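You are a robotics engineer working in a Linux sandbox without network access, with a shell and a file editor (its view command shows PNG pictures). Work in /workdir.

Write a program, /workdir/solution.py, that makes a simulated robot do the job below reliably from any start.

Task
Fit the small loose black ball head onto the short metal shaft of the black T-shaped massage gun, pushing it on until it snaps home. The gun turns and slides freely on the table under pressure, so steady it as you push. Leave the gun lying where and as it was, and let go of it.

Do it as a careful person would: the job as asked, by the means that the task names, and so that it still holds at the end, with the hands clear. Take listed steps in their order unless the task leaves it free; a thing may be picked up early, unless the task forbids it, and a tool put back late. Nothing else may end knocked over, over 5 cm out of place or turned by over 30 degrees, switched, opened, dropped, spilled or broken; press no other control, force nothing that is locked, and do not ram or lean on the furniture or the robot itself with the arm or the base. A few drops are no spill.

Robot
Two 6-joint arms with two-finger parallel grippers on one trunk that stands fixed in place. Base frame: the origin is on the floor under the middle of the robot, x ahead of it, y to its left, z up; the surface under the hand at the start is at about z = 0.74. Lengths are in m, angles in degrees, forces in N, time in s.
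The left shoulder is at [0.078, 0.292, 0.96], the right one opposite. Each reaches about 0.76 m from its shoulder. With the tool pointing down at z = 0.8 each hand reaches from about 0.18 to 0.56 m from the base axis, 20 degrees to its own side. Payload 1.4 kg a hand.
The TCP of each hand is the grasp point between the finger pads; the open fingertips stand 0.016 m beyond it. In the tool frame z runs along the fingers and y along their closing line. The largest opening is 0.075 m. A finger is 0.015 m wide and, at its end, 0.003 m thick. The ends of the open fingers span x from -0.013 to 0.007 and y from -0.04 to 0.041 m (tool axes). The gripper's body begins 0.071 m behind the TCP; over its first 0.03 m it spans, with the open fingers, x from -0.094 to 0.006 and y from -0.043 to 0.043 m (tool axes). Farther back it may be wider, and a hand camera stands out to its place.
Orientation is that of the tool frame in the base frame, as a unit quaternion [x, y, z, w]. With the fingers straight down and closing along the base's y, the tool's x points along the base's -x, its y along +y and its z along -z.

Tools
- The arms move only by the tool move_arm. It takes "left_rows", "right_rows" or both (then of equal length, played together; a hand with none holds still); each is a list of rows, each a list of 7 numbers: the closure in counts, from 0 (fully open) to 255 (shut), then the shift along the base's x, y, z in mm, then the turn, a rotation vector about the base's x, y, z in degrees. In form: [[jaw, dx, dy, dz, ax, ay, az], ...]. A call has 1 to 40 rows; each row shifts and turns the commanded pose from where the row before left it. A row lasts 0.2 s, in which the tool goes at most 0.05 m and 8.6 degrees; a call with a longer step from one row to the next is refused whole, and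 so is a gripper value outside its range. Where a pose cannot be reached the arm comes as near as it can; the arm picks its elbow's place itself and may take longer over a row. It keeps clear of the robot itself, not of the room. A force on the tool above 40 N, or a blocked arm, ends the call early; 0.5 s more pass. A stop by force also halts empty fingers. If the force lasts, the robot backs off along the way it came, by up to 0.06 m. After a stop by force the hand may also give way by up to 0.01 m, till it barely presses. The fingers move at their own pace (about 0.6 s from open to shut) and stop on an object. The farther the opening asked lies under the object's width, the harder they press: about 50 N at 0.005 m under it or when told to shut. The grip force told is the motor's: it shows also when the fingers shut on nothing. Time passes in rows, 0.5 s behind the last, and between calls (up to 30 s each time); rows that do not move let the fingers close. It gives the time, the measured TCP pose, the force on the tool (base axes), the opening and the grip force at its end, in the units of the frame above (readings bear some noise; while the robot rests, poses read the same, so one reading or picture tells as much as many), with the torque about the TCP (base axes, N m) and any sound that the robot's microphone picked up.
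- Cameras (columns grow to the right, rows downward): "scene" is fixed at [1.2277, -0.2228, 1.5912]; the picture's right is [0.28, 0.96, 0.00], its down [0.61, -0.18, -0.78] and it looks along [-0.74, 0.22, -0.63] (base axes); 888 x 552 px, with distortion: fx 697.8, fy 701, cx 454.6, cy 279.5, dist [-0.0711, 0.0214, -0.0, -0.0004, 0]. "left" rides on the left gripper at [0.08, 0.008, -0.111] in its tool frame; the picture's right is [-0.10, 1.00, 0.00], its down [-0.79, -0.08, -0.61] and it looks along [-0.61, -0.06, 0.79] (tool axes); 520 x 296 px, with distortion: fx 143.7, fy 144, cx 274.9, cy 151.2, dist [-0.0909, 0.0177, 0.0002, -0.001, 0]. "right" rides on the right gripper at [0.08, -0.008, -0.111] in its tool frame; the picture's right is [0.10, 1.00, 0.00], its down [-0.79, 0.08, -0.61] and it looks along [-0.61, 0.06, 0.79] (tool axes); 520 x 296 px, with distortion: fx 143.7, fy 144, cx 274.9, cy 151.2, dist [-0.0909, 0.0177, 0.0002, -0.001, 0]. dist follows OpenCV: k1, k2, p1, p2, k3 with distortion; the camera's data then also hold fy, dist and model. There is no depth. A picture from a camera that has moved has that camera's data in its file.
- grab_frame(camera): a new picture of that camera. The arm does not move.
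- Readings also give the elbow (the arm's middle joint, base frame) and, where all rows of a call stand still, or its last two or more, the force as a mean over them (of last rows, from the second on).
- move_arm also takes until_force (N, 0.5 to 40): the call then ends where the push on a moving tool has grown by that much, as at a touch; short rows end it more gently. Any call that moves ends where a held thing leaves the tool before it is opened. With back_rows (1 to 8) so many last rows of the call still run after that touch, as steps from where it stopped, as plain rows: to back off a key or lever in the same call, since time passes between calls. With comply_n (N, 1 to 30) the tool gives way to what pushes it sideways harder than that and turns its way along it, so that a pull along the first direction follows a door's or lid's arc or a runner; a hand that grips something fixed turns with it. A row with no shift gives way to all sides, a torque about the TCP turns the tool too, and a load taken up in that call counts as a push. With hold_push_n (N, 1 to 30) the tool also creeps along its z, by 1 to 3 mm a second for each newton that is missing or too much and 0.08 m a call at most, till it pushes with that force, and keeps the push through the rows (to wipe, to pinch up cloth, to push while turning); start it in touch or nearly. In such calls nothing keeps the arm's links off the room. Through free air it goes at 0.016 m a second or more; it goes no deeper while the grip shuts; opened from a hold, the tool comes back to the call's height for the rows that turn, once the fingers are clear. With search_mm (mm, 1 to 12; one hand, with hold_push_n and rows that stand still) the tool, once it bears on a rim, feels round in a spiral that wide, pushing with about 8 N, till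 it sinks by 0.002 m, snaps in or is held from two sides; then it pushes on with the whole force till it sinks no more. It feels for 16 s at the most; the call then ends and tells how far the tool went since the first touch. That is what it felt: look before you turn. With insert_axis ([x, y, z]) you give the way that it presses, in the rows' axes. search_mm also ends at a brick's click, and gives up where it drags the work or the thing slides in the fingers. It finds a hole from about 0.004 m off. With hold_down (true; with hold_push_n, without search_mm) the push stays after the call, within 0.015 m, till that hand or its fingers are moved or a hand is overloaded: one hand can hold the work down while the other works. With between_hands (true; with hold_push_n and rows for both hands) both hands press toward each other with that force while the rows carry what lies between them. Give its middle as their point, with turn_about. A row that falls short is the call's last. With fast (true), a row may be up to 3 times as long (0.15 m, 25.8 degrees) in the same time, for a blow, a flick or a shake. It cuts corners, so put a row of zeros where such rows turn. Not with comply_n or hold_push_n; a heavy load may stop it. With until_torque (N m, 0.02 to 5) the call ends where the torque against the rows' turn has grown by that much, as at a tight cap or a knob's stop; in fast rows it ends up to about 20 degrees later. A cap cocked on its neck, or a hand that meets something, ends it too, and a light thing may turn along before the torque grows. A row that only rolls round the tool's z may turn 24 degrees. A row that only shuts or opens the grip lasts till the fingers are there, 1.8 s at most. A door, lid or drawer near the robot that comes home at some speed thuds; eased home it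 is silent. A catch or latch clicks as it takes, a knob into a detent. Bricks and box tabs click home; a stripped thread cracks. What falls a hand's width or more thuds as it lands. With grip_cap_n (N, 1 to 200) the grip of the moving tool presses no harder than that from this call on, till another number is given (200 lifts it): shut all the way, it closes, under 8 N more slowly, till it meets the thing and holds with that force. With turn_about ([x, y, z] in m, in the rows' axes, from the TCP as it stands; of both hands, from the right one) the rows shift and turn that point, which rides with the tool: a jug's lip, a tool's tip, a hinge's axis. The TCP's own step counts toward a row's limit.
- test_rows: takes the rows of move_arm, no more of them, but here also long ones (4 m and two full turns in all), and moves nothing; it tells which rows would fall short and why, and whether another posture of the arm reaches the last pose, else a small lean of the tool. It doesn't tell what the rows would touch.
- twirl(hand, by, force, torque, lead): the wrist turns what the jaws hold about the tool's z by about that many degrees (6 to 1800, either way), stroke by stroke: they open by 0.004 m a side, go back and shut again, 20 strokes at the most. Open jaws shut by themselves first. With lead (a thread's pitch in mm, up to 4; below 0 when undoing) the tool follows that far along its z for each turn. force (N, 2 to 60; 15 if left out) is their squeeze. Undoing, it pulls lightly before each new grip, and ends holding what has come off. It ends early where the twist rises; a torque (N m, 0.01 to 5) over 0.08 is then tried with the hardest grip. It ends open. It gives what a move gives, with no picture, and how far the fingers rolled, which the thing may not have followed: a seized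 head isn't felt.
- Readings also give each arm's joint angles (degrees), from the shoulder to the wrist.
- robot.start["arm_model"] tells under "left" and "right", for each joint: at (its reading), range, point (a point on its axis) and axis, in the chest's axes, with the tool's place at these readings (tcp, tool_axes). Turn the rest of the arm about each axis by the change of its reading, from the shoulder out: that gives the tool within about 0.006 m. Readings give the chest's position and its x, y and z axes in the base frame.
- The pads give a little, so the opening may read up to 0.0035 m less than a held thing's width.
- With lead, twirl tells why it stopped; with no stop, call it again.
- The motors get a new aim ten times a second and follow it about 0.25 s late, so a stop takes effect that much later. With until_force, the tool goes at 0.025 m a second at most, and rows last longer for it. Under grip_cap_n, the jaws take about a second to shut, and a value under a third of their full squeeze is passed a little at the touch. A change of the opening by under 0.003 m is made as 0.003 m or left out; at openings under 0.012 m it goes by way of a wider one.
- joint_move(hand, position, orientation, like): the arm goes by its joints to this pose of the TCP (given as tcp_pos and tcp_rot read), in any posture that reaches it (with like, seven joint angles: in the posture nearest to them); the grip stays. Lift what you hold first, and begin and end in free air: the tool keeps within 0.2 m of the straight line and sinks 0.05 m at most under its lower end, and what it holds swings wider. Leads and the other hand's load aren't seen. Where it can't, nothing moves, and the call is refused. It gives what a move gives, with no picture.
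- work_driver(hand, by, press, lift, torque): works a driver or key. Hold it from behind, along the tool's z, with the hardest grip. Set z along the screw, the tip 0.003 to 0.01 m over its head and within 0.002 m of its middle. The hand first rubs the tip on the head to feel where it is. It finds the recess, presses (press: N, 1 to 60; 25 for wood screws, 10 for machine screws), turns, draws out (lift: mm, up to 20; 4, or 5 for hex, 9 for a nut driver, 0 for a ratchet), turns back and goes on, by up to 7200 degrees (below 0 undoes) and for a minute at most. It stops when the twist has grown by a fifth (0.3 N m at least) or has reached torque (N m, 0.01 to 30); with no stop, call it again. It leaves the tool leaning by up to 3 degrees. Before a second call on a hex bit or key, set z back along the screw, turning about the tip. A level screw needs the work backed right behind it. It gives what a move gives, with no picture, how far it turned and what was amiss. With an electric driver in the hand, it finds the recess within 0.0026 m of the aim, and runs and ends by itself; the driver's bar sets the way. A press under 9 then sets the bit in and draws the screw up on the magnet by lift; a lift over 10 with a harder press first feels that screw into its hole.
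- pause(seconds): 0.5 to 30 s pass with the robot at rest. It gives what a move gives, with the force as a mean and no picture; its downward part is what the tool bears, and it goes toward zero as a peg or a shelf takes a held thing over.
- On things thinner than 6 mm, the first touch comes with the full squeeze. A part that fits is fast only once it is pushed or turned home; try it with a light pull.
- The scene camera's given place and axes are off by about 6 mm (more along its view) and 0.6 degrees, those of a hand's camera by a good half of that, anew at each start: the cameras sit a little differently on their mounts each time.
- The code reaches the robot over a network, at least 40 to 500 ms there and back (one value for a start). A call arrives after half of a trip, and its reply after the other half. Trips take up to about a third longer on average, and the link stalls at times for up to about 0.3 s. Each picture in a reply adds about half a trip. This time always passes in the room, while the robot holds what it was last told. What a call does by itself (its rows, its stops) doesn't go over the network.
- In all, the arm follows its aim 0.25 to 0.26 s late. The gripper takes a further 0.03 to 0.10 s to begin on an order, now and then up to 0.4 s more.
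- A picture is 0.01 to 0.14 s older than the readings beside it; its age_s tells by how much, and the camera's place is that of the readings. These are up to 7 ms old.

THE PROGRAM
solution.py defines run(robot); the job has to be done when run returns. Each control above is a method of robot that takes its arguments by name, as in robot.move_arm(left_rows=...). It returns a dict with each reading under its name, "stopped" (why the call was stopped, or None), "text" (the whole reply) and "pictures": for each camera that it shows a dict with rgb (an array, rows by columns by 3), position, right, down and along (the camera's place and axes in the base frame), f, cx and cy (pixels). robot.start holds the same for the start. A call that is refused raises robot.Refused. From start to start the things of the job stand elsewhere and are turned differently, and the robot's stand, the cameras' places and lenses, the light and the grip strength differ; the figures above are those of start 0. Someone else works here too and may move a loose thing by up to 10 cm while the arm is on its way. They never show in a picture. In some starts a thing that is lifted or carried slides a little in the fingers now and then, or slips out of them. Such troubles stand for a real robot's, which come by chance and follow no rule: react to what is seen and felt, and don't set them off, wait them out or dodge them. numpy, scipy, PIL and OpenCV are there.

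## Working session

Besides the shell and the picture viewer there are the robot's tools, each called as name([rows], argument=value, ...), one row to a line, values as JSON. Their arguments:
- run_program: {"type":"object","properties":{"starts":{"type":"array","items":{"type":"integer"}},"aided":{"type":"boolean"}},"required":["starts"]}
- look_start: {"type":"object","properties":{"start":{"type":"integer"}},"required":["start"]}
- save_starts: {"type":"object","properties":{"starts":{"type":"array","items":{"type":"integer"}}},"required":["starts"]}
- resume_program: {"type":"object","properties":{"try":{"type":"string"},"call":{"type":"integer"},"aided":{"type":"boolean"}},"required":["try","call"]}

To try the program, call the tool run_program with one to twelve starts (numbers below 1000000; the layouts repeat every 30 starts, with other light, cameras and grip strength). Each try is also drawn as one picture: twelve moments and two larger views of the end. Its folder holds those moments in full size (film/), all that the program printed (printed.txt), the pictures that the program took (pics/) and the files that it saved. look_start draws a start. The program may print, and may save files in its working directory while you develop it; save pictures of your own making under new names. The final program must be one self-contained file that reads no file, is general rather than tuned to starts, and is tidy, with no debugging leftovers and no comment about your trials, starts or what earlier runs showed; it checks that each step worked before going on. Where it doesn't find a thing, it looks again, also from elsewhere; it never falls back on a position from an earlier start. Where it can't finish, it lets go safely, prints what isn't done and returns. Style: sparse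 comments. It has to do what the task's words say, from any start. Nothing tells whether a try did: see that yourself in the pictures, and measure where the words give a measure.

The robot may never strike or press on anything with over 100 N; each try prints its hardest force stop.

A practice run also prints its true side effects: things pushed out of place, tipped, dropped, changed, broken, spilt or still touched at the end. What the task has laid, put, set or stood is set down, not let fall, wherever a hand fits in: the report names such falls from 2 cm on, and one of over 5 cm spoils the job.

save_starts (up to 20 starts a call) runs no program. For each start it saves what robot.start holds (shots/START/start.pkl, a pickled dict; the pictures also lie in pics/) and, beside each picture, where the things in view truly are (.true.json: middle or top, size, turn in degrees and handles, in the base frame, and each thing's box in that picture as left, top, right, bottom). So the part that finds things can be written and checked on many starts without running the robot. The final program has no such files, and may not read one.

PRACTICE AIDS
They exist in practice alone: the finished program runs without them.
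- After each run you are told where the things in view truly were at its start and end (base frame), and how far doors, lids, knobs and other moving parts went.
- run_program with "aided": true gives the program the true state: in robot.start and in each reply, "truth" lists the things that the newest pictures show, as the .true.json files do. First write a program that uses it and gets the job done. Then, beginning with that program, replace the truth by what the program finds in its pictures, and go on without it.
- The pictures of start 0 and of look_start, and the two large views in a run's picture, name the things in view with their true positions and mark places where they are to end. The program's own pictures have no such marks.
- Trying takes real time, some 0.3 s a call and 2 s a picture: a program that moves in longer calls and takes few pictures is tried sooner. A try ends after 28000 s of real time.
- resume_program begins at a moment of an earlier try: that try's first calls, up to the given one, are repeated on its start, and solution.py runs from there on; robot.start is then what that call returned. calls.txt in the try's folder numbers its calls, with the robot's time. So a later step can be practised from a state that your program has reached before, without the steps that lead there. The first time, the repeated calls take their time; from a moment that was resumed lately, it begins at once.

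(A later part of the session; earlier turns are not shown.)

```bash
cd /workdir; python3 dev/sum.py 034 | cut -c1-250 | uniq; cut -c1-190 runs/034_start8/log.txt | grep -v "^GUNS" | sed -n '/# hold_gun/,$p' | tr -s ' ' | head -64
```

```text
0 1.92 right [-60. -42.] 90/-0/0 fit 178/-30/0 slide[-36 -60 140] np2 tries0 NOSNAP dist 0mm/0 gun 1mm/0 top0 51 60.0 (([-218.6, -275.6, -7. ]), 27)
      ## trouble in  hold_gun no clear way for the left arm
      ## trouble in  fit_ball a place is out of the right hand's reach
8 2.73 right [-60.8 -70.5] 269/5/-8 fit 212/-27/-0 np5 err[0.4 0.3 -0.8] tilt42/1 tries1 NOSNAP dist 67mm/-6 gun 0mm/-1 top1 147 144.7 (([28.7, -1.7, -7. ]), 47)
         37  40.0 mo !!', {'stopped': 'stopped in row 1 (right hand): the arm was blocked (hand on something outside); the commanded pose is now the measured one', 'stopped in row 1 (right hand)': 'the arm was blocked (hand on something outside); the
      ## trouble in  fetch_ball the right hand could not get where it had to be
15 1.81 right [-96. 0.8] 176/30/-7 fit 175/-30/-1 slide[6 -43 -20] np2 tries0 NOSNAP dist 0mm/0 gun 1mm/1 top0 42 61.4 (([36.1, -161.1, -7. ]), 25)
      ## trouble in  hold_gun no clear way for the left arm
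      ## trouble in  fit_ball a place is out of the right hand's reach
# hold_gun
# locate gun
L 94 scene ss c8 g98/100 b48/48 est[166.9 -60.5 29.6] true[166. -60.7 28. ] tilt58/1 dg[ 2.1 0.9 0.1]-0.9 db[-0.8 2. 0.1]
# plan 3.08 carrier right hold [-60.8 -73.8] 265/40/-6 fit 176/-27/-0 pick 110/-27/-0 slide[-158 -57 40] 0.3s
# close_in left gun [ 0. 0. 6.] [ 2.5 1.5 2.5]
 95 96.8 move l10 p[ 554.9 121.7 830.7] F[-2.1 0.1 2.1] g74.9 true[116.8 -0.9 28. ] t58 
L 96 left ss c4 g66/84 b44/46 l57/100 est[ 115. 6.7 27.1] true[ 112.8 2.8 28. ] tilt58/1 dg[ 0.6 0.5 0.1]-2.8 db[-2.4 -0.7 -0.7]
 97 98.4 move l1 p[ 554.9 121.8 830.6] F[-1. -0.2 1.7] g74.9 true[ 112.8 2.8 28. ] t58 
# locate gun
L 98 scene ss c5 g97/100 b40/40 est[ 112.9 4.9 28.5] true[ 112.8 2.8 28. ] tilt58/1 dg[ 0.9 -0.2 0. ]-1.6 db[-0.7 0.4 0.8]
# plan 2.73 carrier right hold [-60.8 -70.5] 269/5/-8 fit 212/-27/-0 pick 110/-27/-0 0.4s
# close_in left gun [ 0. 0. 6.] [ 2.5 1.5 2.5]
 99 101.5 move l7 p[ 500. 92.7 830.3] F[-7.5 3.1 0.3] g74.9 true[ 112.8 2.8 28. ] t58 
L 100 left ss c5 g69/87 b46/46 l68/68 est[ 112.7 5.1 28.7] true[ 112.8 2.8 28. ] tilt58/1 dg[ 0. -1.1 0. ]-1.6 db[-1.3 -0.4 1. ]
 101 103.2 move l1 p[ 497.5 87.1 827.9] F[ 5.7 -1. 1.2] g74.9 true[ 112.8 2.8 28. ] t58 
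L 102 left ss c1 g67/84 b46/46 l68/68 est[ 113. 5.3 28.8] true[ 112.8 2.8 28. ] tilt58/1 dg[ 0. -1.1 0. ]-1.6 db[-1.2 -0.8 1.1]
 103 105.1 move l3 p[ 495.7 86.9 795.1] F[ 6.4 -1.9 0.4] g74.9 true[ 112.8 2.8 29. ] t58 
L 104 left ss c0 g60/77 b44/46 l73/84 est[ 112.9 5.4 28.9] true[ 112.8 2.8 29. ] tilt58/1 dg[-0. -1.2 0. ]-1.6 db[-1.2 -0.7 0.2]
 105 107.0 move l3 p[ 493.2 87.2 764.8] F[-1.4 -0.1 1.1] g74.9 true[ 112.8 2.8 29. ] t58 
 106 108.0 move l1 p[ 495.2 86.3 764.6] F[ 5.1 -0.6 0. ] g74.9 true[ 112.4 3.7 29. ] t58 
L 107 left ss c1 g47/71 b29/35 l96/100 est[ 112.9 5.4 28.8] true[ 112.4 3.7 29. ] tilt58/1 dg[-0.1 -1. 0. ]-1.6 db[-2.3 -0.7 0.1]
 108 109.9 move l1 p[ 495.9 86.2 762.9] F[-1.6 1.1 0.3] g36.7 true[ 111.5 6.5 29. ] t58 
L 109 left ss c2 g30/35 b40/44 est[ 113.3 4.8 29.4] true[ 111.5 6.5 29. ] tilt58/1 dg[ 1.3 -0.5 -0.3]-0.4 db[-2.3 -0.7 0.3]
# fit_ball
 110 112.2 move r5 p[525.6 -49.3 807.9] F[-7.6 -2.4 2.2] g24.8 true[ 53.9 17.3 31. ] t41 
L 111 left sh c0 g32/35 est[ 52.7 12.7 31.9] true[ 53.9 17.3 31. ] tilt41/1 dg[ 1.3 -0.5 -0.3]-0.4 db[-3.2 3.1 1. ]
L 112 right ss c6 g26/42 b42/52 est[ 56.1 18.6 29.5] true[ 53.9 17.3 31. ] tilt41/1 dg[ 0.5 0.4 -0.3]-0.6 db[-0.3 -1.8 -1.3]
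L 113 scene ss c4 g49/61 b35/35 est[ 55.5 17.1 30.2] true[ 53.9 17.3 31. ] tilt41/1 dg[ 0.2 0.2 -0.1]-0.7 db[-1.8 -0.7 -0.2]
# bring_ball [ 20. 0. 22.] [ 5. 5. 5.] ['right']
 114 114.6 move r2 p[512.5 -36.4 789.7] F[ 6. 1. -1.3] g24.8 true[47.9 -0.1 11. ] t40 
 115 115.7 move r1 p[510.5 -34.8 794.2] F[-6.2 -0.9 0.5] g24.8 true[45.7 -4.5 16. ] t39 
 116 116.6 move r1 p[514.2 -33.3 801.6] F[-5.6 -2. 0.8] g24.8 true[41.2 -2.2 24. ] t40 
L 117 right hs c0 b42/56 est[45.2 -0.8 25.6] true[41.2 -2.2 24. ] tilt40/1 dg[ 0.2 0.2 -0.1]-0.7 db[-1.1 -3.5 1.8]
# bring_ball [ 10. 0. 2.] [ 3. 2. 2.5]
 118 118.5 move r3 p[524. -27.1 794.5] F[-1.1 -0.4 1.6] g27.4 true[ 33.2 7.2 17. ] t43 
 119 119.6 move r2 p[517.1 -26.7 777.7] F[-6.2 -1.8 3.6] g27.4 true[ 36.8 0. 1. ] t42 
L 120 left ss c0 g30/35 b12/12 est[37.6 -0.8 1.5] true[ 36.8 0. 1. ] tilt42/1 dg[ 0.2 0.1 -0. ]-0.7 db[-1.3 0. 0.6]
L 121 right hs c3 b60/60 est[37.2 -1.3 2. ] true[ 36.8 0. 1. ] tilt42/1 dg[ 0.3 0.1 -0.1]-0.7 db[-1.6 0.6 1.1]
L 122 scene ss c2 g51/61 b23/23 est[ 37.2 0.3 0.2] true[ 36.8 0. 1. ] tilt42/1 dg[ 0.1 0.2 0.1]-0.6 db[-0.2 -0.1 -0.4]
# bring_ball [ 1. 0. 0.] [ 1.8 1. 1.8]
 123 121.9 move r1 p[517.9 -21.4 775. ] F[-0.9 -0.1 1.9] g27.4 true[31.8 -1.3 -3. ] t43 
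 124 122.8 move r1 p[518.2 -19.4 776.2] F[-5.7 -2.1 1.4] g27.4 true[30. -2.1 -2. ] t43 
 125 123.8 move r1 p[520.7 -18.5 776.5] F[-0.4 -1.1 0.9] g27.4 true[27.8 0.1 -2. ] t44 
L 126 left sh c0 g32/35 est[28.4 0.5 -0.9] true[27.8 0.1 -2. ] tilt44/1 dg[ 0.2 0.3 0.1]-0.6 db[-0.1 -0.3 1.4]
L 127 right hs c0 b48/48 est[28.1 0.1 -0.5] true[27.8 0.1 -2. ] tilt44/1 dg[ 0.2 0.3 0.1]-0.6 db[-0.3 0.1 1.9]
# press 3 0
 128 126.4 move l5 p[ 495.6 85.3 762.6] F[ 0.4 1.6 1.6] g36.7 r5 p[520.9 -17.8 777.3] F[-2.5 -3.2 0.2] g27.4 true[27.8 0.1 -2. ] t44 
# press 4 5
 129 128.4 move l6 p[ 495.2 85.1 762.2] F[ 2.4 1. 4.2] g36.7 r6 p[519.2 -16.9 771.5] F[-2.6 -2.5 4.7] g27.4 true[28.1 -2.5 -6. ] t44 
L 130 left sh c1 g32/35 est[26.8 -1.8 -6. ] true[28.1 -2.5 -6. ] tilt44/1 dg[-1.2 -0.8 0.3]-1.4 db[-0.6 0.3 0.7]
L 131 right hs c0 b44/48 est[26.6 -1.7 -5.8] true[28.1 -2.5 -6. ] tilt44/1 dg[-1.2 -0.8 0.3]-1.4 db[-0.4 0.5 0.9]
# press -1 -6
 132 131.8 move l9 p[ 496.4 88. 761.7] F[ 3.5 -2. 6.2] g36.7 r9 p[520.7 -17.8 780. ] F[ 4. 0.8 -4.6] g27.4 true[28.1 -2.5 0. ] t43 
L 133 left sh c6 g32/35 est[ 28.5 0.5 2.7] true[28.1 -2.5 0. ] tilt43/1 dg[-0.9 0.8 0.4]-1.7 db[ 0.9 -0.4 3.7]
L 134 right hs c0 b48/50 est[ 28.3 0. 3. ] true[28.1 -2.5 0. ] tilt43/1 dg[-0.9 0.8 0.4]-1.7 db[ 0.6 0. 3.9]
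# press 0 0
 135 134.9 move l7 p[ 496.3 86.7 762.7] F[ 5.9 -2.4 1.4] g36.7 r7 p[519.9 -18.2 775.9] F[-1. -0.7 0.5] g27.4 true[27.4 -1.2 -2. ] t44 
# release_ball
 136 136.0 move r1 p[520. -18.5 775.6] F[-0.1 -0.4 0.8] g45.4 true[28.7 -1.7 -7. ] t47 
 137 137.6 move r4 p[520.8 -36.7 812.9] F[ 3.7 0.7 -1.7] g45.4 true[28.7 -1.7 -7. ] t47 
L 138 left ss c4 g32/35 b25/25 est[27.1 -3.8 -6. ] true[28.7 -1.7 -7. ] tilt47/1 dg[ 1.5 -0.8 1.4]-0.5 db[ 0.1 1.5 3. ]
L 139 right hs c1 b88/92 est[28.9 -1.7 -7.5] true[28.7 -1.7 -7. ] tilt47/1 dg[ 1.1 0.1 1.6]-0.4 db[ 0.9 -0.2 1.8]
# leave_gun
# slide_gun 0.005
```

```bash
cd /workdir; ls; ls dev; wc -l dev/p1.py dev/p2.py dev/p3.py; cat dev/p1.py
```

```text
dev
pics
runs
shots
solution.py
start0
__pycache__
balls.png
build.sh
crop.py
ex1.py
fing.py
fitgun.py
guns.png
kin.py
kin0.py
logs.py
ls.py
m0.png
m1.png
m2.png
m3.png
old_p1.py
old_p2.py
old_p3.py
overlay.py
p1.py
p2.py
p3.py
plan0.py
plot.py
replay.py
sheet.py
shim.py
sol.py
sum.py
t1.py
t2.py
t3.py
t4.py
t5.py
t6.py
trk0.pkl
trk1.pkl
trk10.pkl
trk11.pkl
trk12.pkl
trk13.pkl
trk14.pkl
trk15.pkl
trk16.pkl
trk17.pkl
trk18.pkl
trk19.pkl
trk2.pkl
trk20.pkl
trk21.pkl
trk22.pkl
trk23.pkl
trk24.pkl
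trk25.pkl
trk26.pkl
trk27.pkl
trk28.pkl
trk29.pkl
trk3.pkl
trk4.pkl
trk5.pkl
trk6.pkl
trk7.pkl
trk8.pkl
trk9.pkl
v.png
vis0.py
xp.py
  584 dev/p1.py
  204 dev/p2.py
  420 dev/p3.py
 1208 total
"""Fit the loose ball head onto the shaft of the massage gun.

One hand steadies the gun where it lies while the other picks the ball up, keeps it the same way up
and pushes it on. Lengths are in m, forces in N and angles in rad.
"""
from contextlib import suppress
from itertools import product

import cv2
import numpy as np
from scipy.ndimage import map_coordinates, maximum_filter
from scipy.spatial.distance import cdist
from scipy.spatial.transform import Rotation

HANDS = ("left", "right")
OTHER = {"left": "right", "right": "left"}
UP = np.array([0.0, 0.0, 1.0])
DEG = np.pi / 180
TABLE = 0.74
WORK_SPOT = np.array([0.43, 0.05])  # well within the reach of both hands

# Gun frame: origin in the middle of the barrel's front face, x along the shaft, z up.
# A cylinder is (one end, other end, radius).
BARREL = (np.array([-0.105, 0, 0]), np.zeros(3), 0.021)
HANDLE = (np.array([-0.06, 0, 0]), np.array([-0.06, -0.115, 0]), 0.018)
SHAFT = (np.zeros(3), np.array([0.013, 0, 0]), 0.004)
GUN_MIDDLE = np.array([-0.056, -0.035, 0])
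SEAT = np.array([0.028, 0, 0.0005])
BALL_RADIUS = 0.015


class Trouble(Exception):
    """A step did not work."""


def unit(v):
    return v / np.linalg.norm(v, axis=-1, keepdims=True)


def dot(a, b):
    return (a * b).sum(-1)


def size(v):
    return np.linalg.norm(v, axis=-1)


def rot(vector):
    return cv2.Rodrigues(np.asarray(vector, float))[0]


def rotvec(matrix):
    return Rotation.from_matrix(matrix).as_rotvec()


def turn(angle):
    return Rotation.from_rotvec(np.multiply.outer(angle, UP)).as_matrix()


def grid(*axes):
    return np.stack(np.meshgrid(*axes, indexing="ij"), -1).reshape(-1, len(axes)).astype(float)


# ---------------------------------------------------------------- arms

# Joints: swing, shoulder, elbow, wrist pitch, wrist yaw, roll.
ARM_BASE = {"left": np.array([0.06, 0.3, 0.96]), "right": np.array([0.06, -0.3, 0.96])}
SHOULDER_OFFSET, UPPER_ARM, FOREARM, WRIST_LINK = 0.02, 0.264, 0.2523, 0.074
FOREARM_KINK = 13.76 * DEG
WRIST_IN_TOOL = np.array([-0.044, 0, -0.1663])
JOINT_MIN = np.array([-140, -88, 12, -88, -78, -118]) * DEG
JOINT_MAX = np.array([140, 118, 149, 88, 78, 118]) * DEG
STIFFNESS = np.array([80.0, 80, 80, 10, 10, 10])
BEAM_CORNER = np.array([0.16, 0.87])

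# Tool frame; a finger's y counts outward from its pad.
FINGER_SPHERES = np.array([
    [-0.003, 0.002, 0.009, 0.007], [-0.004, 0.004, -0.004, 0.010], [-0.008, 0.009, -0.022, 0.014],
    [-0.010, 0.012, -0.040, 0.016], [-0.036, 0.010, -0.040, 0.014], [-0.012, 0.016, -0.062, 0.018],
    [-0.045, 0.016, -0.062, 0.018], [-0.078, 0.016, -0.062, 0.018]])
PALM_SPHERES = np.array([
    [-0.02, 0.022, -0.084, 0.026], [-0.02, -0.022, -0.084, 0.026], [-0.07, 0.022, -0.084, 0.026],
    [-0.07, -0.022, -0.084, 0.026], [-0.044, 0, -0.12, 0.034], [-0.044, 0, -0.166, 0.04],
    [0.01, 0, -0.114, 0.013], [0.04, 0, -0.116, 0.013], [0.062, 0, -0.118, 0.016], [0.087, 0, -0.12, 0.024]])
FINGER_CORNERS = np.array([
    [0.006, 0, 0.016], [0.006, 0.003, 0.016], [-0.005, 0, 0.016], [-0.005, 0.003, 0.016],
    [0.006, 0, -0.07], [0.006, 0.036, -0.06], [-0.075, 0, -0.065], [-0.075, 0.02, -0.065]])
FINGER_INNER_EDGE = np.array([[-0.001, 0, 0.0156], [-0.0056, 0, 0.0136], [-0.0085, 0, 0.0107], [-0.018, 0, -0.0006]])
FINGER_OUTER_EDGE = np.array([[0.005, 0.0044, 0.0075], [0.005, 0.0077, -0.0079], [0.005, 0.0155, -0.0267]])
FINGER_PARTS = 2 * len(FINGER_SPHERES)


def inverse(hand, position, axes):
    """Joint angles for tool poses, NaN where out of reach."""
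    wrist = position + axes @ WRIST_IN_TOOL - ARM_BASE[hand]
    swing = np.arctan2(wrist[..., 1], wrist[..., 0])
    ahead = np.stack([np.cos(swing), np.sin(swing), 0 * swing], -1)
    across = np.cross(UP, ahead)
    x, z = axes[..., 0], axes[..., 2]
    slope = np.arctan2(z[..., 2], dot(z, ahead))
    slope = np.where(slope > np.pi / 2, slope - 2 * np.pi, slope)
    x0 = np.cross(across, np.cos(slope)[..., None] * ahead + np.sin(slope)[..., None] * UP)
    out = dot(wrist, ahead) - SHOULDER_OFFSET - WRIST_LINK * np.cos(slope)
    high = wrist[..., 2] - WRIST_LINK * np.sin(slope)
    cosine = (out ** 2 + high ** 2 - UPPER_ARM ** 2 - FOREARM ** 2) / (2 * UPPER_ARM * FOREARM)
    bend = np.arccos(np.where(abs(cosine) <= 1, cosine, np.nan))
    rise = np.arctan2(high, out) + np.arctan2(FOREARM * np.sin(bend), UPPER_ARM + FOREARM * np.cos(bend))
    return np.stack([swing, np.pi / 2 - rise, bend, rise - bend - FOREARM_KINK - slope,
                     np.arcsin(np.clip(dot(z, across), -1, 1)), np.arctan2(dot(x, np.cross(z, x0)), dot(x, x0))], -1)


def chain(hand, joints):
    """Tool position and axes, and a point on each joint's axis with its direction."""
    swing, shoulder, bend, pitch, yaw, roll = np.moveaxis(joints[..., None], -2, 0)
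    ahead = np.cos(swing) * [1, 0, 0] + np.sin(swing) * [0, 1, 0]
    across = np.cross(UP, ahead)
    points = [ARM_BASE[hand] + 0 * ahead, ARM_BASE[hand] + SHOULDER_OFFSET * ahead]
    slope = np.pi / 2
    for length, angle in ((UPPER_ARM, shoulder), (FOREARM, bend), (WRIST_LINK, pitch + FOREARM_KINK)):
        slope = slope - angle
        link = np.cos(slope) * ahead + np.sin(slope) * UP
        points.append(points[-1] + length * link)
    z = np.cos(yaw) * link + np.sin(yaw) * across
    x0 = np.cross(across, link)
    x = np.cos(roll) * x0 + np.sin(roll) * np.cross(z, x0)
    axes = np.stack([x, np.cross(z, x), z], -1)
    directions = np.stack([UP + 0 * z, across, across, across, -x0, z], -2)
    return points[-1] - axes @ WRIST_IN_TOOL, axes, np.stack(points + points[-1:], -2), directions


def forward(hand, joints):
    return chain(hand, joints)[:2]


def jacobian(hand, joints):
    position, _, points, directions = chain(hand, joints)
    return np.cross(directions, position - points).T


def joint_margin(joints):
    return np.nan_to_num(np.minimum(joints - JOINT_MIN, JOINT_MAX - joints).min(-1), nan=-1.0)


def finger(points, side, gap):
    return (points[:, :3] + [0, gap / 2, 0]) * [1, side, 1]


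def arm_spheres(hand, joints, gap):
    """Centres and radii of spheres that cover an arm, the fingers first."""
    position, axes, points, directions = chain(hand, joints)
    local = np.vstack([finger(FINGER_SPHERES, 1, gap), finger(FINGER_SPHERES, -1, gap), PALM_SPHERES[:, :3]])
    shoulder, elbow, pitch, wrist = (points[..., i, :] for i in (1, 2, 3, 4))
    motor = directions[..., 4, :]
    links = [wrist + 0.065 * motor, pitch, (pitch + wrist) / 2 + 0.03 * motor]
    links += [elbow + (pitch - elbow) * k + 0.02 * UP for k in (0, 0.25, 0.5, 0.75)]
    links += [shoulder + (elbow - shoulder) * k for k in (0.3, 0.55, 0.8)]
    centres = np.concatenate([position[..., None, :] + local @ np.swapaxes(axes, -1, -2), np.stack(links, -2)], -2)
    return centres, np.r_[FINGER_SPHERES[:, 3], FINGER_SPHERES[:, 3], PALM_SPHERES[:, 3], 0.042, 0.048, 0.04, [0.045] * 7]


# ---------------------------------------------------------------- outlines

def cylinder_distance(points, cylinder):
    a, b, radius = cylinder
    length, axis = size(b - a), unit(b - a)
    along = (points - a) @ axis
    beside = size(points - a - along[..., None] * axis) - radius
    beyond = abs(along - length / 2) - length / 2
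    return np.minimum(np.maximum(beside, beyond), 0) + np.hypot(np.maximum(beside, 0), np.maximum(beyond, 0))


def gun_distance(points, gun):
    local = (points - gun[0]) @ gun[1]
    return np.minimum(cylinder_distance(local, BARREL), cylinder_distance(local, HANDLE))


def sight_meets(eye, points, cylinder):
    a, b, radius = cylinder
    length, axis = size(b - a), unit(b - a)
    ray, origin = points - eye, eye - a
    flat_ray, flat_origin = ray - np.outer(ray @ axis, axis), origin - (origin @ axis) * axis
    square, half = dot(flat_ray, flat_ray), flat_ray @ flat_origin
    root = np.sqrt(np.maximum(half ** 2 - square * (flat_origin @ flat_origin - radius ** 2), 0))
    ends = np.sort(np.outer([-origin @ axis, length - origin @ axis], 1 / (ray @ axis + 1e-12)), 0)
    return np.maximum((-half - root) / square, ends[0]) < np.minimum((-half + root) / square, ends[1])


def circle(axis, count):
    u = unit(np.cross(axis, [0.3, 0.5, 0.8]))
    angle = np.arange(count) * 2 * np.pi / count
    return np.outer(np.cos(angle), u) + np.outer(np.sin(angle), np.cross(axis, u))


def gun_outline(eye):
    """Points of the gun's silhouette as seen from eye, and their outward normals."""
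    points, normals = [], []
    for a, b, radius in (BARREL, HANDLE):
        axis = unit(b - a)
        toward = eye - a - ((eye - a) @ axis) * axis
        sine = min(radius / size(toward), 1)
        for side in (1, -1):
            normal = sine * unit(toward) + side * np.sqrt(1 - sine ** 2) * np.cross(axis, unit(toward))
            points.append(a + np.outer(np.linspace(0.03, 0.97, 32), b - a) + radius * normal)
            normals.append(np.tile(normal, (32, 1)))
        ring = circle(axis, 44)
        for end in (a, b):
            points.append(end + radius * ring)
            normal = unit(np.cross(np.cross(axis, ring), points[-1] - eye))
            normals.append(normal * np.sign(dot(normal, points[-1] - (a + b) / 2))[:, None])
    points, normals = np.vstack(points), np.vstack(normals)
    hidden = np.any([sight_meets(eye, points + step * normals, part) for step in (0.0002, 0.003)
                     for part in (BARREL, HANDLE, SHAFT[:2] + (0.005,))], 0)
    return points[~hidden], normals[~hidden]


def ball_outline(eye):
    sine = BALL_RADIUS / size(eye)
    normals = sine * unit(eye) + np.sqrt(1 - sine ** 2) * circle(unit(eye), 48)
    return BALL_RADIUS * normals, normals


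def finger_outline(eye, gap):
    points, normals = [], []
    for side in (1, -1):
        for edge, outward in ((FINGER_INNER_EDGE, -side), (FINGER_OUTER_EDGE, side)):
            corners = finger(edge, side, gap)
            for a, b in zip(corners, corners[1:]):
                count = int(size(b - a) / 0.002)
                points.append(a + np.outer((np.arange(count) + 0.5) / count, b - a))
                normal = unit(np.cross(b - a, points[-1] - eye))
                normals.append(normal * np.sign(normal[:, 1:2]) * outward)
    return np.vstack(points), np.vstack(normals)


BLOB = np.vstack([np.sin(a) * UP + np.cos(a) * circle(UP, 12) for a in np.linspace(-1.4, 1.4, 7)])


# ---------------------------------------------------------------- seeing

class View:
    """A picture with its lens."""

    def __init__(self, picture):
        self.rgb = np.asarray(picture["rgb"])
        self.grey = self.rgb.astype(np.float32).mean(2) + 8
        self.tone = np.log(cv2.GaussianBlur(self.grey, (0, 0), 0.7))
        self.position = np.array(picture["position"], float)
        self.axes = Rotation.from_matrix(np.array([picture[k] for k in ("right", "down", "along")]).T).as_matrix()
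        self.focal = np.array([picture["f"], picture.get("fy", picture["f"])])
        self.centre = np.array([picture["cx"], picture["cy"]])
        self.distortion = np.array(picture.get("dist", np.zeros(5)), float)

    def project(self, points, eye, axes):
        local = (points - eye) @ axes
        depth = np.maximum(local[..., 2], 0.004)
        x, y = local[..., 0] / depth, local[..., 1] / depth
        k1, k2, p1, p2, k3 = self.distortion
        r2 = np.minimum(x * x + y * y, 8)
        radial = 1 + r2 * (k1 + r2 * (k2 + r2 * k3))
        return np.stack([x * radial + 2 * p1 * x * y + p2 * (r2 + 2 * x * x),
                         y * radial + 2 * p2 * x * y + p1 * (r2 + 2 * y * y)], -1) * self.focal + self.centre

    def sample(self, image, pixels):
        index = np.clip(np.rint(pixels), 0, np.array(image.shape[::-1]) - 1).astype(int)
        return image[index[..., 1], index[..., 0]]

    def edges(self, pixels, normals, reach):
        """How far along each normal a dark thing gives way to the bright table, and whether it clearly does."""
        steps = np.arange(-reach - 2.5, reach + 2.6, 0.25)
        line = pixels[:, None] + normals[:, None] * steps[:, None]
        profile = map_coordinates(self.grey, [line[..., 1], line[..., 0]], order=1, mode="nearest")
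        slope = (profile[:, 14:-6] - profile[:, 6:-14]) / np.sqrt(profile[:, 14:-6])
        peak = slope.argmax(1)
        window = np.take_along_axis(profile, peak[:, None] + np.arange(21), 1)
        dark, bright = window[:, :3].mean(1), window[:, -3:].mean(1)
        share = np.clip((window - dark[:, None]) / np.maximum(bright - dark, 1)[:, None], -0.2, 1.2)
        offset = steps[peak + 10] + 0.25 * (10.5 - share.sum(1))
        steep = share[:, 15] - share[:, 5] > 0.55
        return offset, (bright > 1.5 * dark) & steep & (abs(offset) < reach)


GUN, BALL = slice(0, 6), slice(6, 9)
POSE_ERROR = {"scene": slice(9, 15), "left": slice(15, 21), "right": slice(21, 27)}
MOUNT_ERROR = {"left": slice(27, 30), "right": slice(30, 33)}
EDGE_BIAS = {"scene": 33, "left": 34, "right": 35}
HAND_SPREAD = np.r_[[0.005] * 3, [3 * DEG] * 3]
LOOSE = {"gun": (GUN, np.array([0.05, 0.05, 0.0004, 0.005, 0.003, 0.4])), "ball": (BALL, np.array([0.05, 0.05, 0.0002]))}

NEARBY = grid(*[np.arange(-0.015, 0.0151, 0.003)] * 2, np.arange(-0.012, 0.0121, 0.004))


def on_table(thing, state):
    """A loose thing's part of the state, with the thing lying on the table."""
    return [*state[:2], TABLE + 0.0203, 0.02, 0, state[5]] if thing == "gun" else [*state[BALL][:2], TABLE + BALL_RADIUS]


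class Tracker:
    """Kalman filter over the gun, the ball and the errors of arms and cameras, fed by outline edges.

    The gun is its middle with roll, pitch and yaw; the ball is in the carrier's tool frame while it is carried.
    """

    def __init__(self, start):
        self.state = np.r_[WORK_SPOT, np.zeros(4), WORK_SPOT, np.zeros(28)]
        self.cov = np.diag(np.r_[LOOSE["gun"][1], LOOSE["ball"][1], [0.008] * 3, [0.6 * DEG] * 3,
                                 HAND_SPREAD, HAND_SPREAD, [0.003] * 6, [0.3] * 3] ** 2)
        self.known, self.gripped, self.carrier = set(), set(), None
        self.read, self.gap, self.mount = {}, {}, {}
        self.follow(start)
        for hand in HANDS:
            view, (position, axes) = View(start["pictures"][hand]), self.read[hand]
            self.mount[hand] = (view.position - position) @ axes, axes.T @ view.axes
< truncated lines 394-402 >
...p.eye(3))
            return position + axes @ state[BALL], np.eye(3)
        position, axes = self.read[thing]
        error = state[POSE_ERROR[thing]]
        return position + error[:3], rot(error[3:]) @ axes

    def ball_on_gun(self):
        origin, axes = self.frame("gun")
        return (self.frame("ball")[0] - origin) @ axes

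    def as_read(self, hand, position, axes):
        error = self.state[POSE_ERROR[hand]]
        return position - error[:3], rot(-error[3:]) @ axes

    def joints(self, hand):
        return inverse(hand, *self.read[hand])

    def follow(self, reply):
        for hand in HANDS:
            self.gap[hand] = reply[hand + "_finger_gap"]
            self.moved_to(hand, np.array(reply[hand + "_tcp_pos"]), Rotation.from_quat(reply[hand + "_tcp_rot"]).as_matrix())

    def moved_to(self, hand, position, axes):
        before = self.read.get(hand, (position, axes))
        shift, angle = size(position - before[0]), size(rotvec(axes @ before[1].T))
        play = np.clip(0.4 * shift, 0.0001, 0.0006)
        drift = np.repeat([size([play, 0.02 * shift, 0.008 * angle]), size([4 * play, 0.1 * shift, 0.04 * angle])], 3)
        drift = np.minimum(drift, 0.95 * HAND_SPREAD)
        keep = np.ones(len(self.state))
        keep[POSE_ERROR[hand]] = np.sqrt(1 - (drift / HAND_SPREAD) ** 2)
        self.state, self.cov = self.state * keep, self.cov * np.outer(keep, keep)
        self.loosen(POSE_ERROR[hand], drift)
        self.read[hand] = position, axes

    def loosen(self, part, spread):
        self.cov[part, part] += np.diag(np.square(spread))

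    def reset(self, part, value, spread):
        self.state[part] = value
        self.cov[part, :] = self.cov[:, part] = 0
        self.loosen(part, spread)

    def take_ball(self, hand):
        def in_tool(state):
            position, axes = self.frame(hand, state)
            return np.r_[state[GUN], (state[BALL] - position) @ axes, state[BALL.stop:]]
        slope = derivative(in_tool, self.state)
        self.state, self.cov, self.carrier = in_tool(self.state), slope @ self.cov @ slope.T, hand
        self.loosen(BALL, [0.0007] * 3)
        self.reset(slice(7, 8), 0, [0.0003])
        self.gripped.add("ball")

    def free_ball(self, position, spread):
        self.carrier = None
        self.gripped.discard("ball")
        self.reset(BALL, position, spread)

    def carry_gun(self, hand, before):
        """Let the gun follow the hand that has slid it, whose frame was `before`."""
        position, axes = self.frame(hand)
        self.state[:2] = (position + axes @ before[1].T @ (self.state[:3] - before[0]))[:2]
        self.state[5] += rotvec(axes @ before[1].T)[2]
        self.loosen(GUN, [0.004, 0.004, 0.0015, 0.02, 0.02, 0.04])

    def eye(self, camera, view, state):
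        if camera == "scene":
            error = state[POSE_ERROR[camera]]
            return view.position + error[:3], rot(error[3:]) @ view.axes
        position, axes = self.frame(camera, state)
        return position + axes @ (self.mount[camera][0] + state[MOUNT_ERROR[camera]]), axes @ self.mount[camera][1]

    def outline(self, thing, eye, state):
        origin, axes = self.frame(thing, state)
        eye = (eye - origin) @ axes
        if thing in HANDS:
            return finger_outline(eye, self.gap[thing])
        return gun_outline(eye) if thing == "gun" else ball_outline(eye)

    def placed(self, thing, points, state):
        origin, axes = self.frame(thing, state)
        return origin + points @ axes.T

    def cover(self, camera, view, state):
        """The pixels that each known thing and each arm takes up."""
        bodies = {"ball": [self.placed("ball", BALL_RADIUS * BLOB, state)], "gun": [
            self.placed("gun", np.vstack([end + r * circle(unit(b - a), 24) for end in (a, (a + b) / 2, b)]), state)
            for a, b, r in (BARREL, HANDLE, SHAFT)]}
        eye, axes = self.eye(camera, view, state)
        for hand in HANDS:
            centres, radii = arm_spheres(hand, self.joints(hand), self.gap[hand])
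            centres = self.placed(hand, (centres - self.read[hand][0]) @ self.read[hand][1], state)
            bodies[hand] = [self.placed(hand, finger(FINGER_CORNERS, side, self.gap[hand]), state) for side in (1, -1)]
            bodies[hand] += [centre + radius * BLOB for centre, radius in zip(centres[FINGER_PARTS:], radii[FINGER_PARTS:])
                             if (centre - eye) @ axes[:, 2] > 0.6 * radius]
        masks = {thing: np.zeros(view.grey.shape, np.uint8) for thing in bodies}
        for thing, clouds in bodies.items():
            for cloud in clouds:
                cloud = cloud[(cloud - eye) @ axes[:, 2] > 0.004]
                if len(cloud):
                    cv2.fillConvexPoly(masks[thing], cv2.convexHull(np.rint(view.project(cloud, eye, axes)).astype(np.int32)), 1)
        return masks

    @staticmethod
    def open_to_view(masks, but=None):
        free = ~np.any([mask for thing, mask in masks.items() if thing != but], 0)
        free[:3] = free[-3:] = free[:, :3] = free[:, -3:] = False
        return free

    def match(self, camera, view, thing, state, free, shifts, depth):
        """For each shift of a thing, how well a dark-on-bright outline fits there (1 at best) and how much of it shows."""
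        eye, axes = self.eye(camera, view, state)
        points, normals = self.outline(thing, eye, state)
        skip = 1
        if thing in LOOSE:
            skip, depth = 3, np.clip(3.2 * size(self.frame(thing, state)[0] - eye) / view.focal[0], depth, 0.009)
        inner, outer = (view.project(self.placed(thing, (points + k * normals)[::skip], state) + shifts[:, None], eye, axes)
                        for k in (-depth, depth))
        shown = view.sample(free, inner) & view.sample(free, outer)
        contrast = np.clip((view.sample(view.tone, outer) - view.sample(view.tone, inner)) / 0.3 - 1, -1, 1)
        return (contrast * shown).sum(1) / np.maximum(shown.sum(1), 1), shown.mean(1)

    def search(self, camera, view, thing, state, free, shifts, turns, depth, least):
        """The state with a thing shifted and turned to where at least a share `least` of it fits best, and that fit."""
        best, found = 0, (None, 0)
        frame = self.frame(self.carrier, state)[1] if thing == "ball" and self.carrier else np.eye(3)
        for angle in turns if thing == "gun" else [0]:
            trial = state.copy()
            trial[5] += angle
            fit, shown = self.match(camera, view, thing, trial, free, shifts, depth)
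            score = np.where((fit > 0.55) & (shown > least), fit * np.sqrt(shown), 0)
            score -= 0.08 * size(shifts) / size(shifts).max() + 0.02 * abs(angle) / max(turns)
            if score.max() > best:
                best, found = score.max(), (trial, fit[score.argmax()])
                trial[LOOSE[thing][0]][:3] += shifts[score.argmax()] @ frame
        return found

    def find(self, camera, view, thing, state, free):
        """The state with a thing put about where the picture shows it, or None."""
        near = NEARBY, np.array([0, -4, 4]) * DEG, 0.004, 0.12
        known, part = thing in self.known, LOOSE[thing][0]
        found, fit = self.search(camera, view, thing, state, free, *near) if known else (None, 0)
        if fit > 0.85 or thing in self.gripped:
            return found
        lying = state.copy()
        lying[part] = on_table(thing, state)
        step, span, swing = (0.008 if thing == "gun" else 0.004), (0.14 if known else 0.3), (40 if known else 180)
        shifts = grid(np.arange(-span, span, step), 1.2 * np.arange(-span, span, step), [0])
        rough, better = self.search(camera, view, thing, lying, free, shifts, np.arange(-swing, swing + 1, 10) * DEG, step + 0.001, 0.45)
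        if better < max(fit + 0.1, 0.6):
            return found
        refined, _ = self.search(camera, view, thing, rough, free, *near)
        return rough if refined is None else refined

    def calibrate(self, hand, picture):
        """Find how a hand's camera sits from the open fingers in its picture."""
        view, state = View(picture), self.state.copy()
        shifts = grid(*[np.arange(-0.009, 0.0091, 0.001)] * 3)
        free = self.open_to_view(self.cover(hand, view, state), hand)
        fit, _ = self.match(hand, view, hand, state, free, shifts @ self.frame(hand)[1].T, 0.002)
        state[MOUNT_ERROR[hand]] -= shifts[(fit - 10 * size(shifts)).argmax()]
        self.state, self.cov = self.fit(hand, view, [hand], state, 3)[:2]

    def fit(self, camera, view, things, state, reach):
        """Refine a state against the edges; also gives its clash with the belief and how much of each outline was found and shows."""
        prior = np.linalg.inv(self.cov)
        for stage, reach in enumerate(np.geomspace(reach, 1.5, 5)):
            if stage in (0, 2):
                masks = self.cover(camera, view, state)
                free = {thing: self.open_to_view(masks, thing) for thing in things}
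            eye = self.eye(camera, view, state)
            outlines = {thing: self.outline(thing, eye[0], state) for thing in things}

            def pixels(state, out=0.0):
                points = [self.placed(thing, points + out * normals, state) for thing, (points, normals) in outlines.items()]
                return view.project(np.vstack(points), *self.eye(camera, view, state))
            at = pixels(state)
            millimetre = pixels(state, 0.001) - at + 1e-9
            normals, blur = unit(millimetre), np.hypot(0.45, 0.2 * size(millimetre))
            at = at + state[EDGE_BIAS[camera]] * normals
            offset, clear = view.edges(at, normals, reach)
            owner = np.concatenate([[thing] * len(outlines[thing][0]) for thing in things])
            shown = np.zeros(len(at), bool)
            for thing in things:
                shown |= (owner == thing) & np.all([view.sample(free[thing], at + k * normals) for k in (-2, 1, 4)], 0)
            slope = derivative(lambda state: dot(pixels(state), normals) + state[EDGE_BIAS[camera]], state)
            step = np.zeros(len(state))
            for scale in np.geomspace(reach, max(reach / 4, 0.4), 4):
                weight = (clear & shown) / (1 + ((offset - slope @ step) / (2 * blur * scale)) ** 2) ** 2 / blur ** 2
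                information = prior + slope.T @ (slope * weight[:, None])
                step = np.linalg.solve(information, slope.T @ (weight * offset) - prior @ (state - self.state))
            state = state + step
        good = clear & shown & (abs(offset - slope @ step) < 1.8 * blur)
        found = {thing: (good[owner == thing].mean(), shown[owner == thing].mean()) for thing in things}
        return state, np.linalg.inv(information), (state - self.state) @ prior @ (state - self.state), found

    def see(self, camera, picture):
        """Take in a picture; tells for the gun and the ball whether each is "seen", "missing" or "hidden"."""
        view = View(picture)
        if camera in HANDS:
            axes = view.axes @ self.mount[camera][1].T
            self.moved_to(camera, view.position - axes @ self.mount[camera][0], axes)
        self.loosen(GUN, [0.0001] * 3 + [0.001] * 3)
        self.loosen(BALL, [0.0006, 0.0001, 0.0006] if camera == self.carrier else [0.0001] * 3)
        guess, things, report = self.state.copy(), [], {}
        for thing in LOOSE:
            free = self.open_to_view(self.cover(camera, view, guess), thing)
            fit, shown = self.match(camera, view, thing, guess, free, np.zeros((1, 3)), 0.004)
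            report[thing] = "missing" if shown[0] > 0.3 and fit[0] < 0 else "hidden"
            found = self.find(camera, view, thing, guess, free)
            if found is not None:
                guess = found
                things.append(thing)
        fingers = [camera] if camera in HANDS and self.gap[camera] > 0.07 else []
        belief = self.state, self.cov
        anew = [thing for thing in things if thing not in self.known]
        while things:
            self.state, self.cov = belief[0].copy(), belief[1].copy()
            for thing in anew:
                self.reset(LOOSE[thing][0], on_table(thing, guess), LOOSE[thing][1])
            state, cov, clash, found = self.fit(camera, view, things + fingers, guess, 6)
            movable = [thing for thing in things if thing not in self.gripped and thing not in anew]
            poor = [thing for thing in things if found[thing][0] < max(0.08, (0.6 if thing in anew else 0.45) * found[thing][1])]
            if clash > 35 and movable:
                anew.append(max(movable, key=lambda thing: size((guess - belief[0])[LOOSE[thing][0]][:2])))
            elif poor:
                things.remove(poor[0])
                guess[LOOSE[poor[0]][0]] = belief[0][LOOSE[poor[0]][0]]
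                anew = [thing for thing in things if thing not in self.known]
            else:
                belief = state, cov
                break
        self.state, self.cov = belief
        self.known.update(things)
        return {thing: "seen" if thing in things else report[thing] for thing in LOOSE}

    def clutter(self, pictures):
        """Heights of whatever else stands on the table, by carving out all that some picture shows as bare table."""
        cells = grid(*CLUTTER_AXES, TABLE + np.arange(0.008, 0.3, 0.015))
        near = np.minimum(gun_distance(cells, self.frame("gun")), size(cells - self.frame("ball")[0]) - BALL_RADIUS) < 0.025
        busy, bare = np.zeros(len(cells), bool), near | (cells[:, 0] < 0.3)
        for camera, picture in pictures.items():
            view = View(picture)
            eye, axes = self.eye(camera, view, self.state)
            free = cv2.erode(self.open_to_view(self.cover(camera, view, self.state)).astype(np.uint8), np.ones((7, 7))) > 0
            pixels = view.project(cells, eye, axes)
            shown = view.sample(free, pixels) & ((cells - eye) @ axes[:, 2] > 0.05)
            middle = shown & (cells[:, 2] < TABLE + 0.01) & (size(cells[:, :2] - [0.42, 0]) < 0.2)
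            if middle.any():
                level = np.percentile(view.sample(view.grey, pixels[middle]), 70)
                other = (view.grey < 0.5 * level) | (np.ptp(view.rgb, axis=2) > 0.3 * view.grey)
                other = cv2.morphologyEx(other.astype(np.uint8), cv2.MORPH_OPEN, np.ones((3, 3)))
                other = view.sample(cv2.morphologyEx(other, cv2.MORPH_CLOSE, np.ones((9, 9))), pixels) > 0
                busy |= shown & other
                bare |= shown & ~other
        filled = (busy & ~bare).reshape(len(CLUTTER_AXES[0]), len(CLUTTER_AXES[1]), -1)
        return 0.015 * cv2.medianBlur(np.cumprod(filled, 2).sum(2).astype(np.uint8), 3)


CLUTTER_AXES = np.arange(0.1, 0.9, 0.01), np.arange(-0.55, 0.6, 0.01)


def derivative(function, state):
    base = function(state)
    return np.stack([(function(state + step) - base) / 1e-6 for step in 1e-6 * np.eye(len(state))], -1)
```

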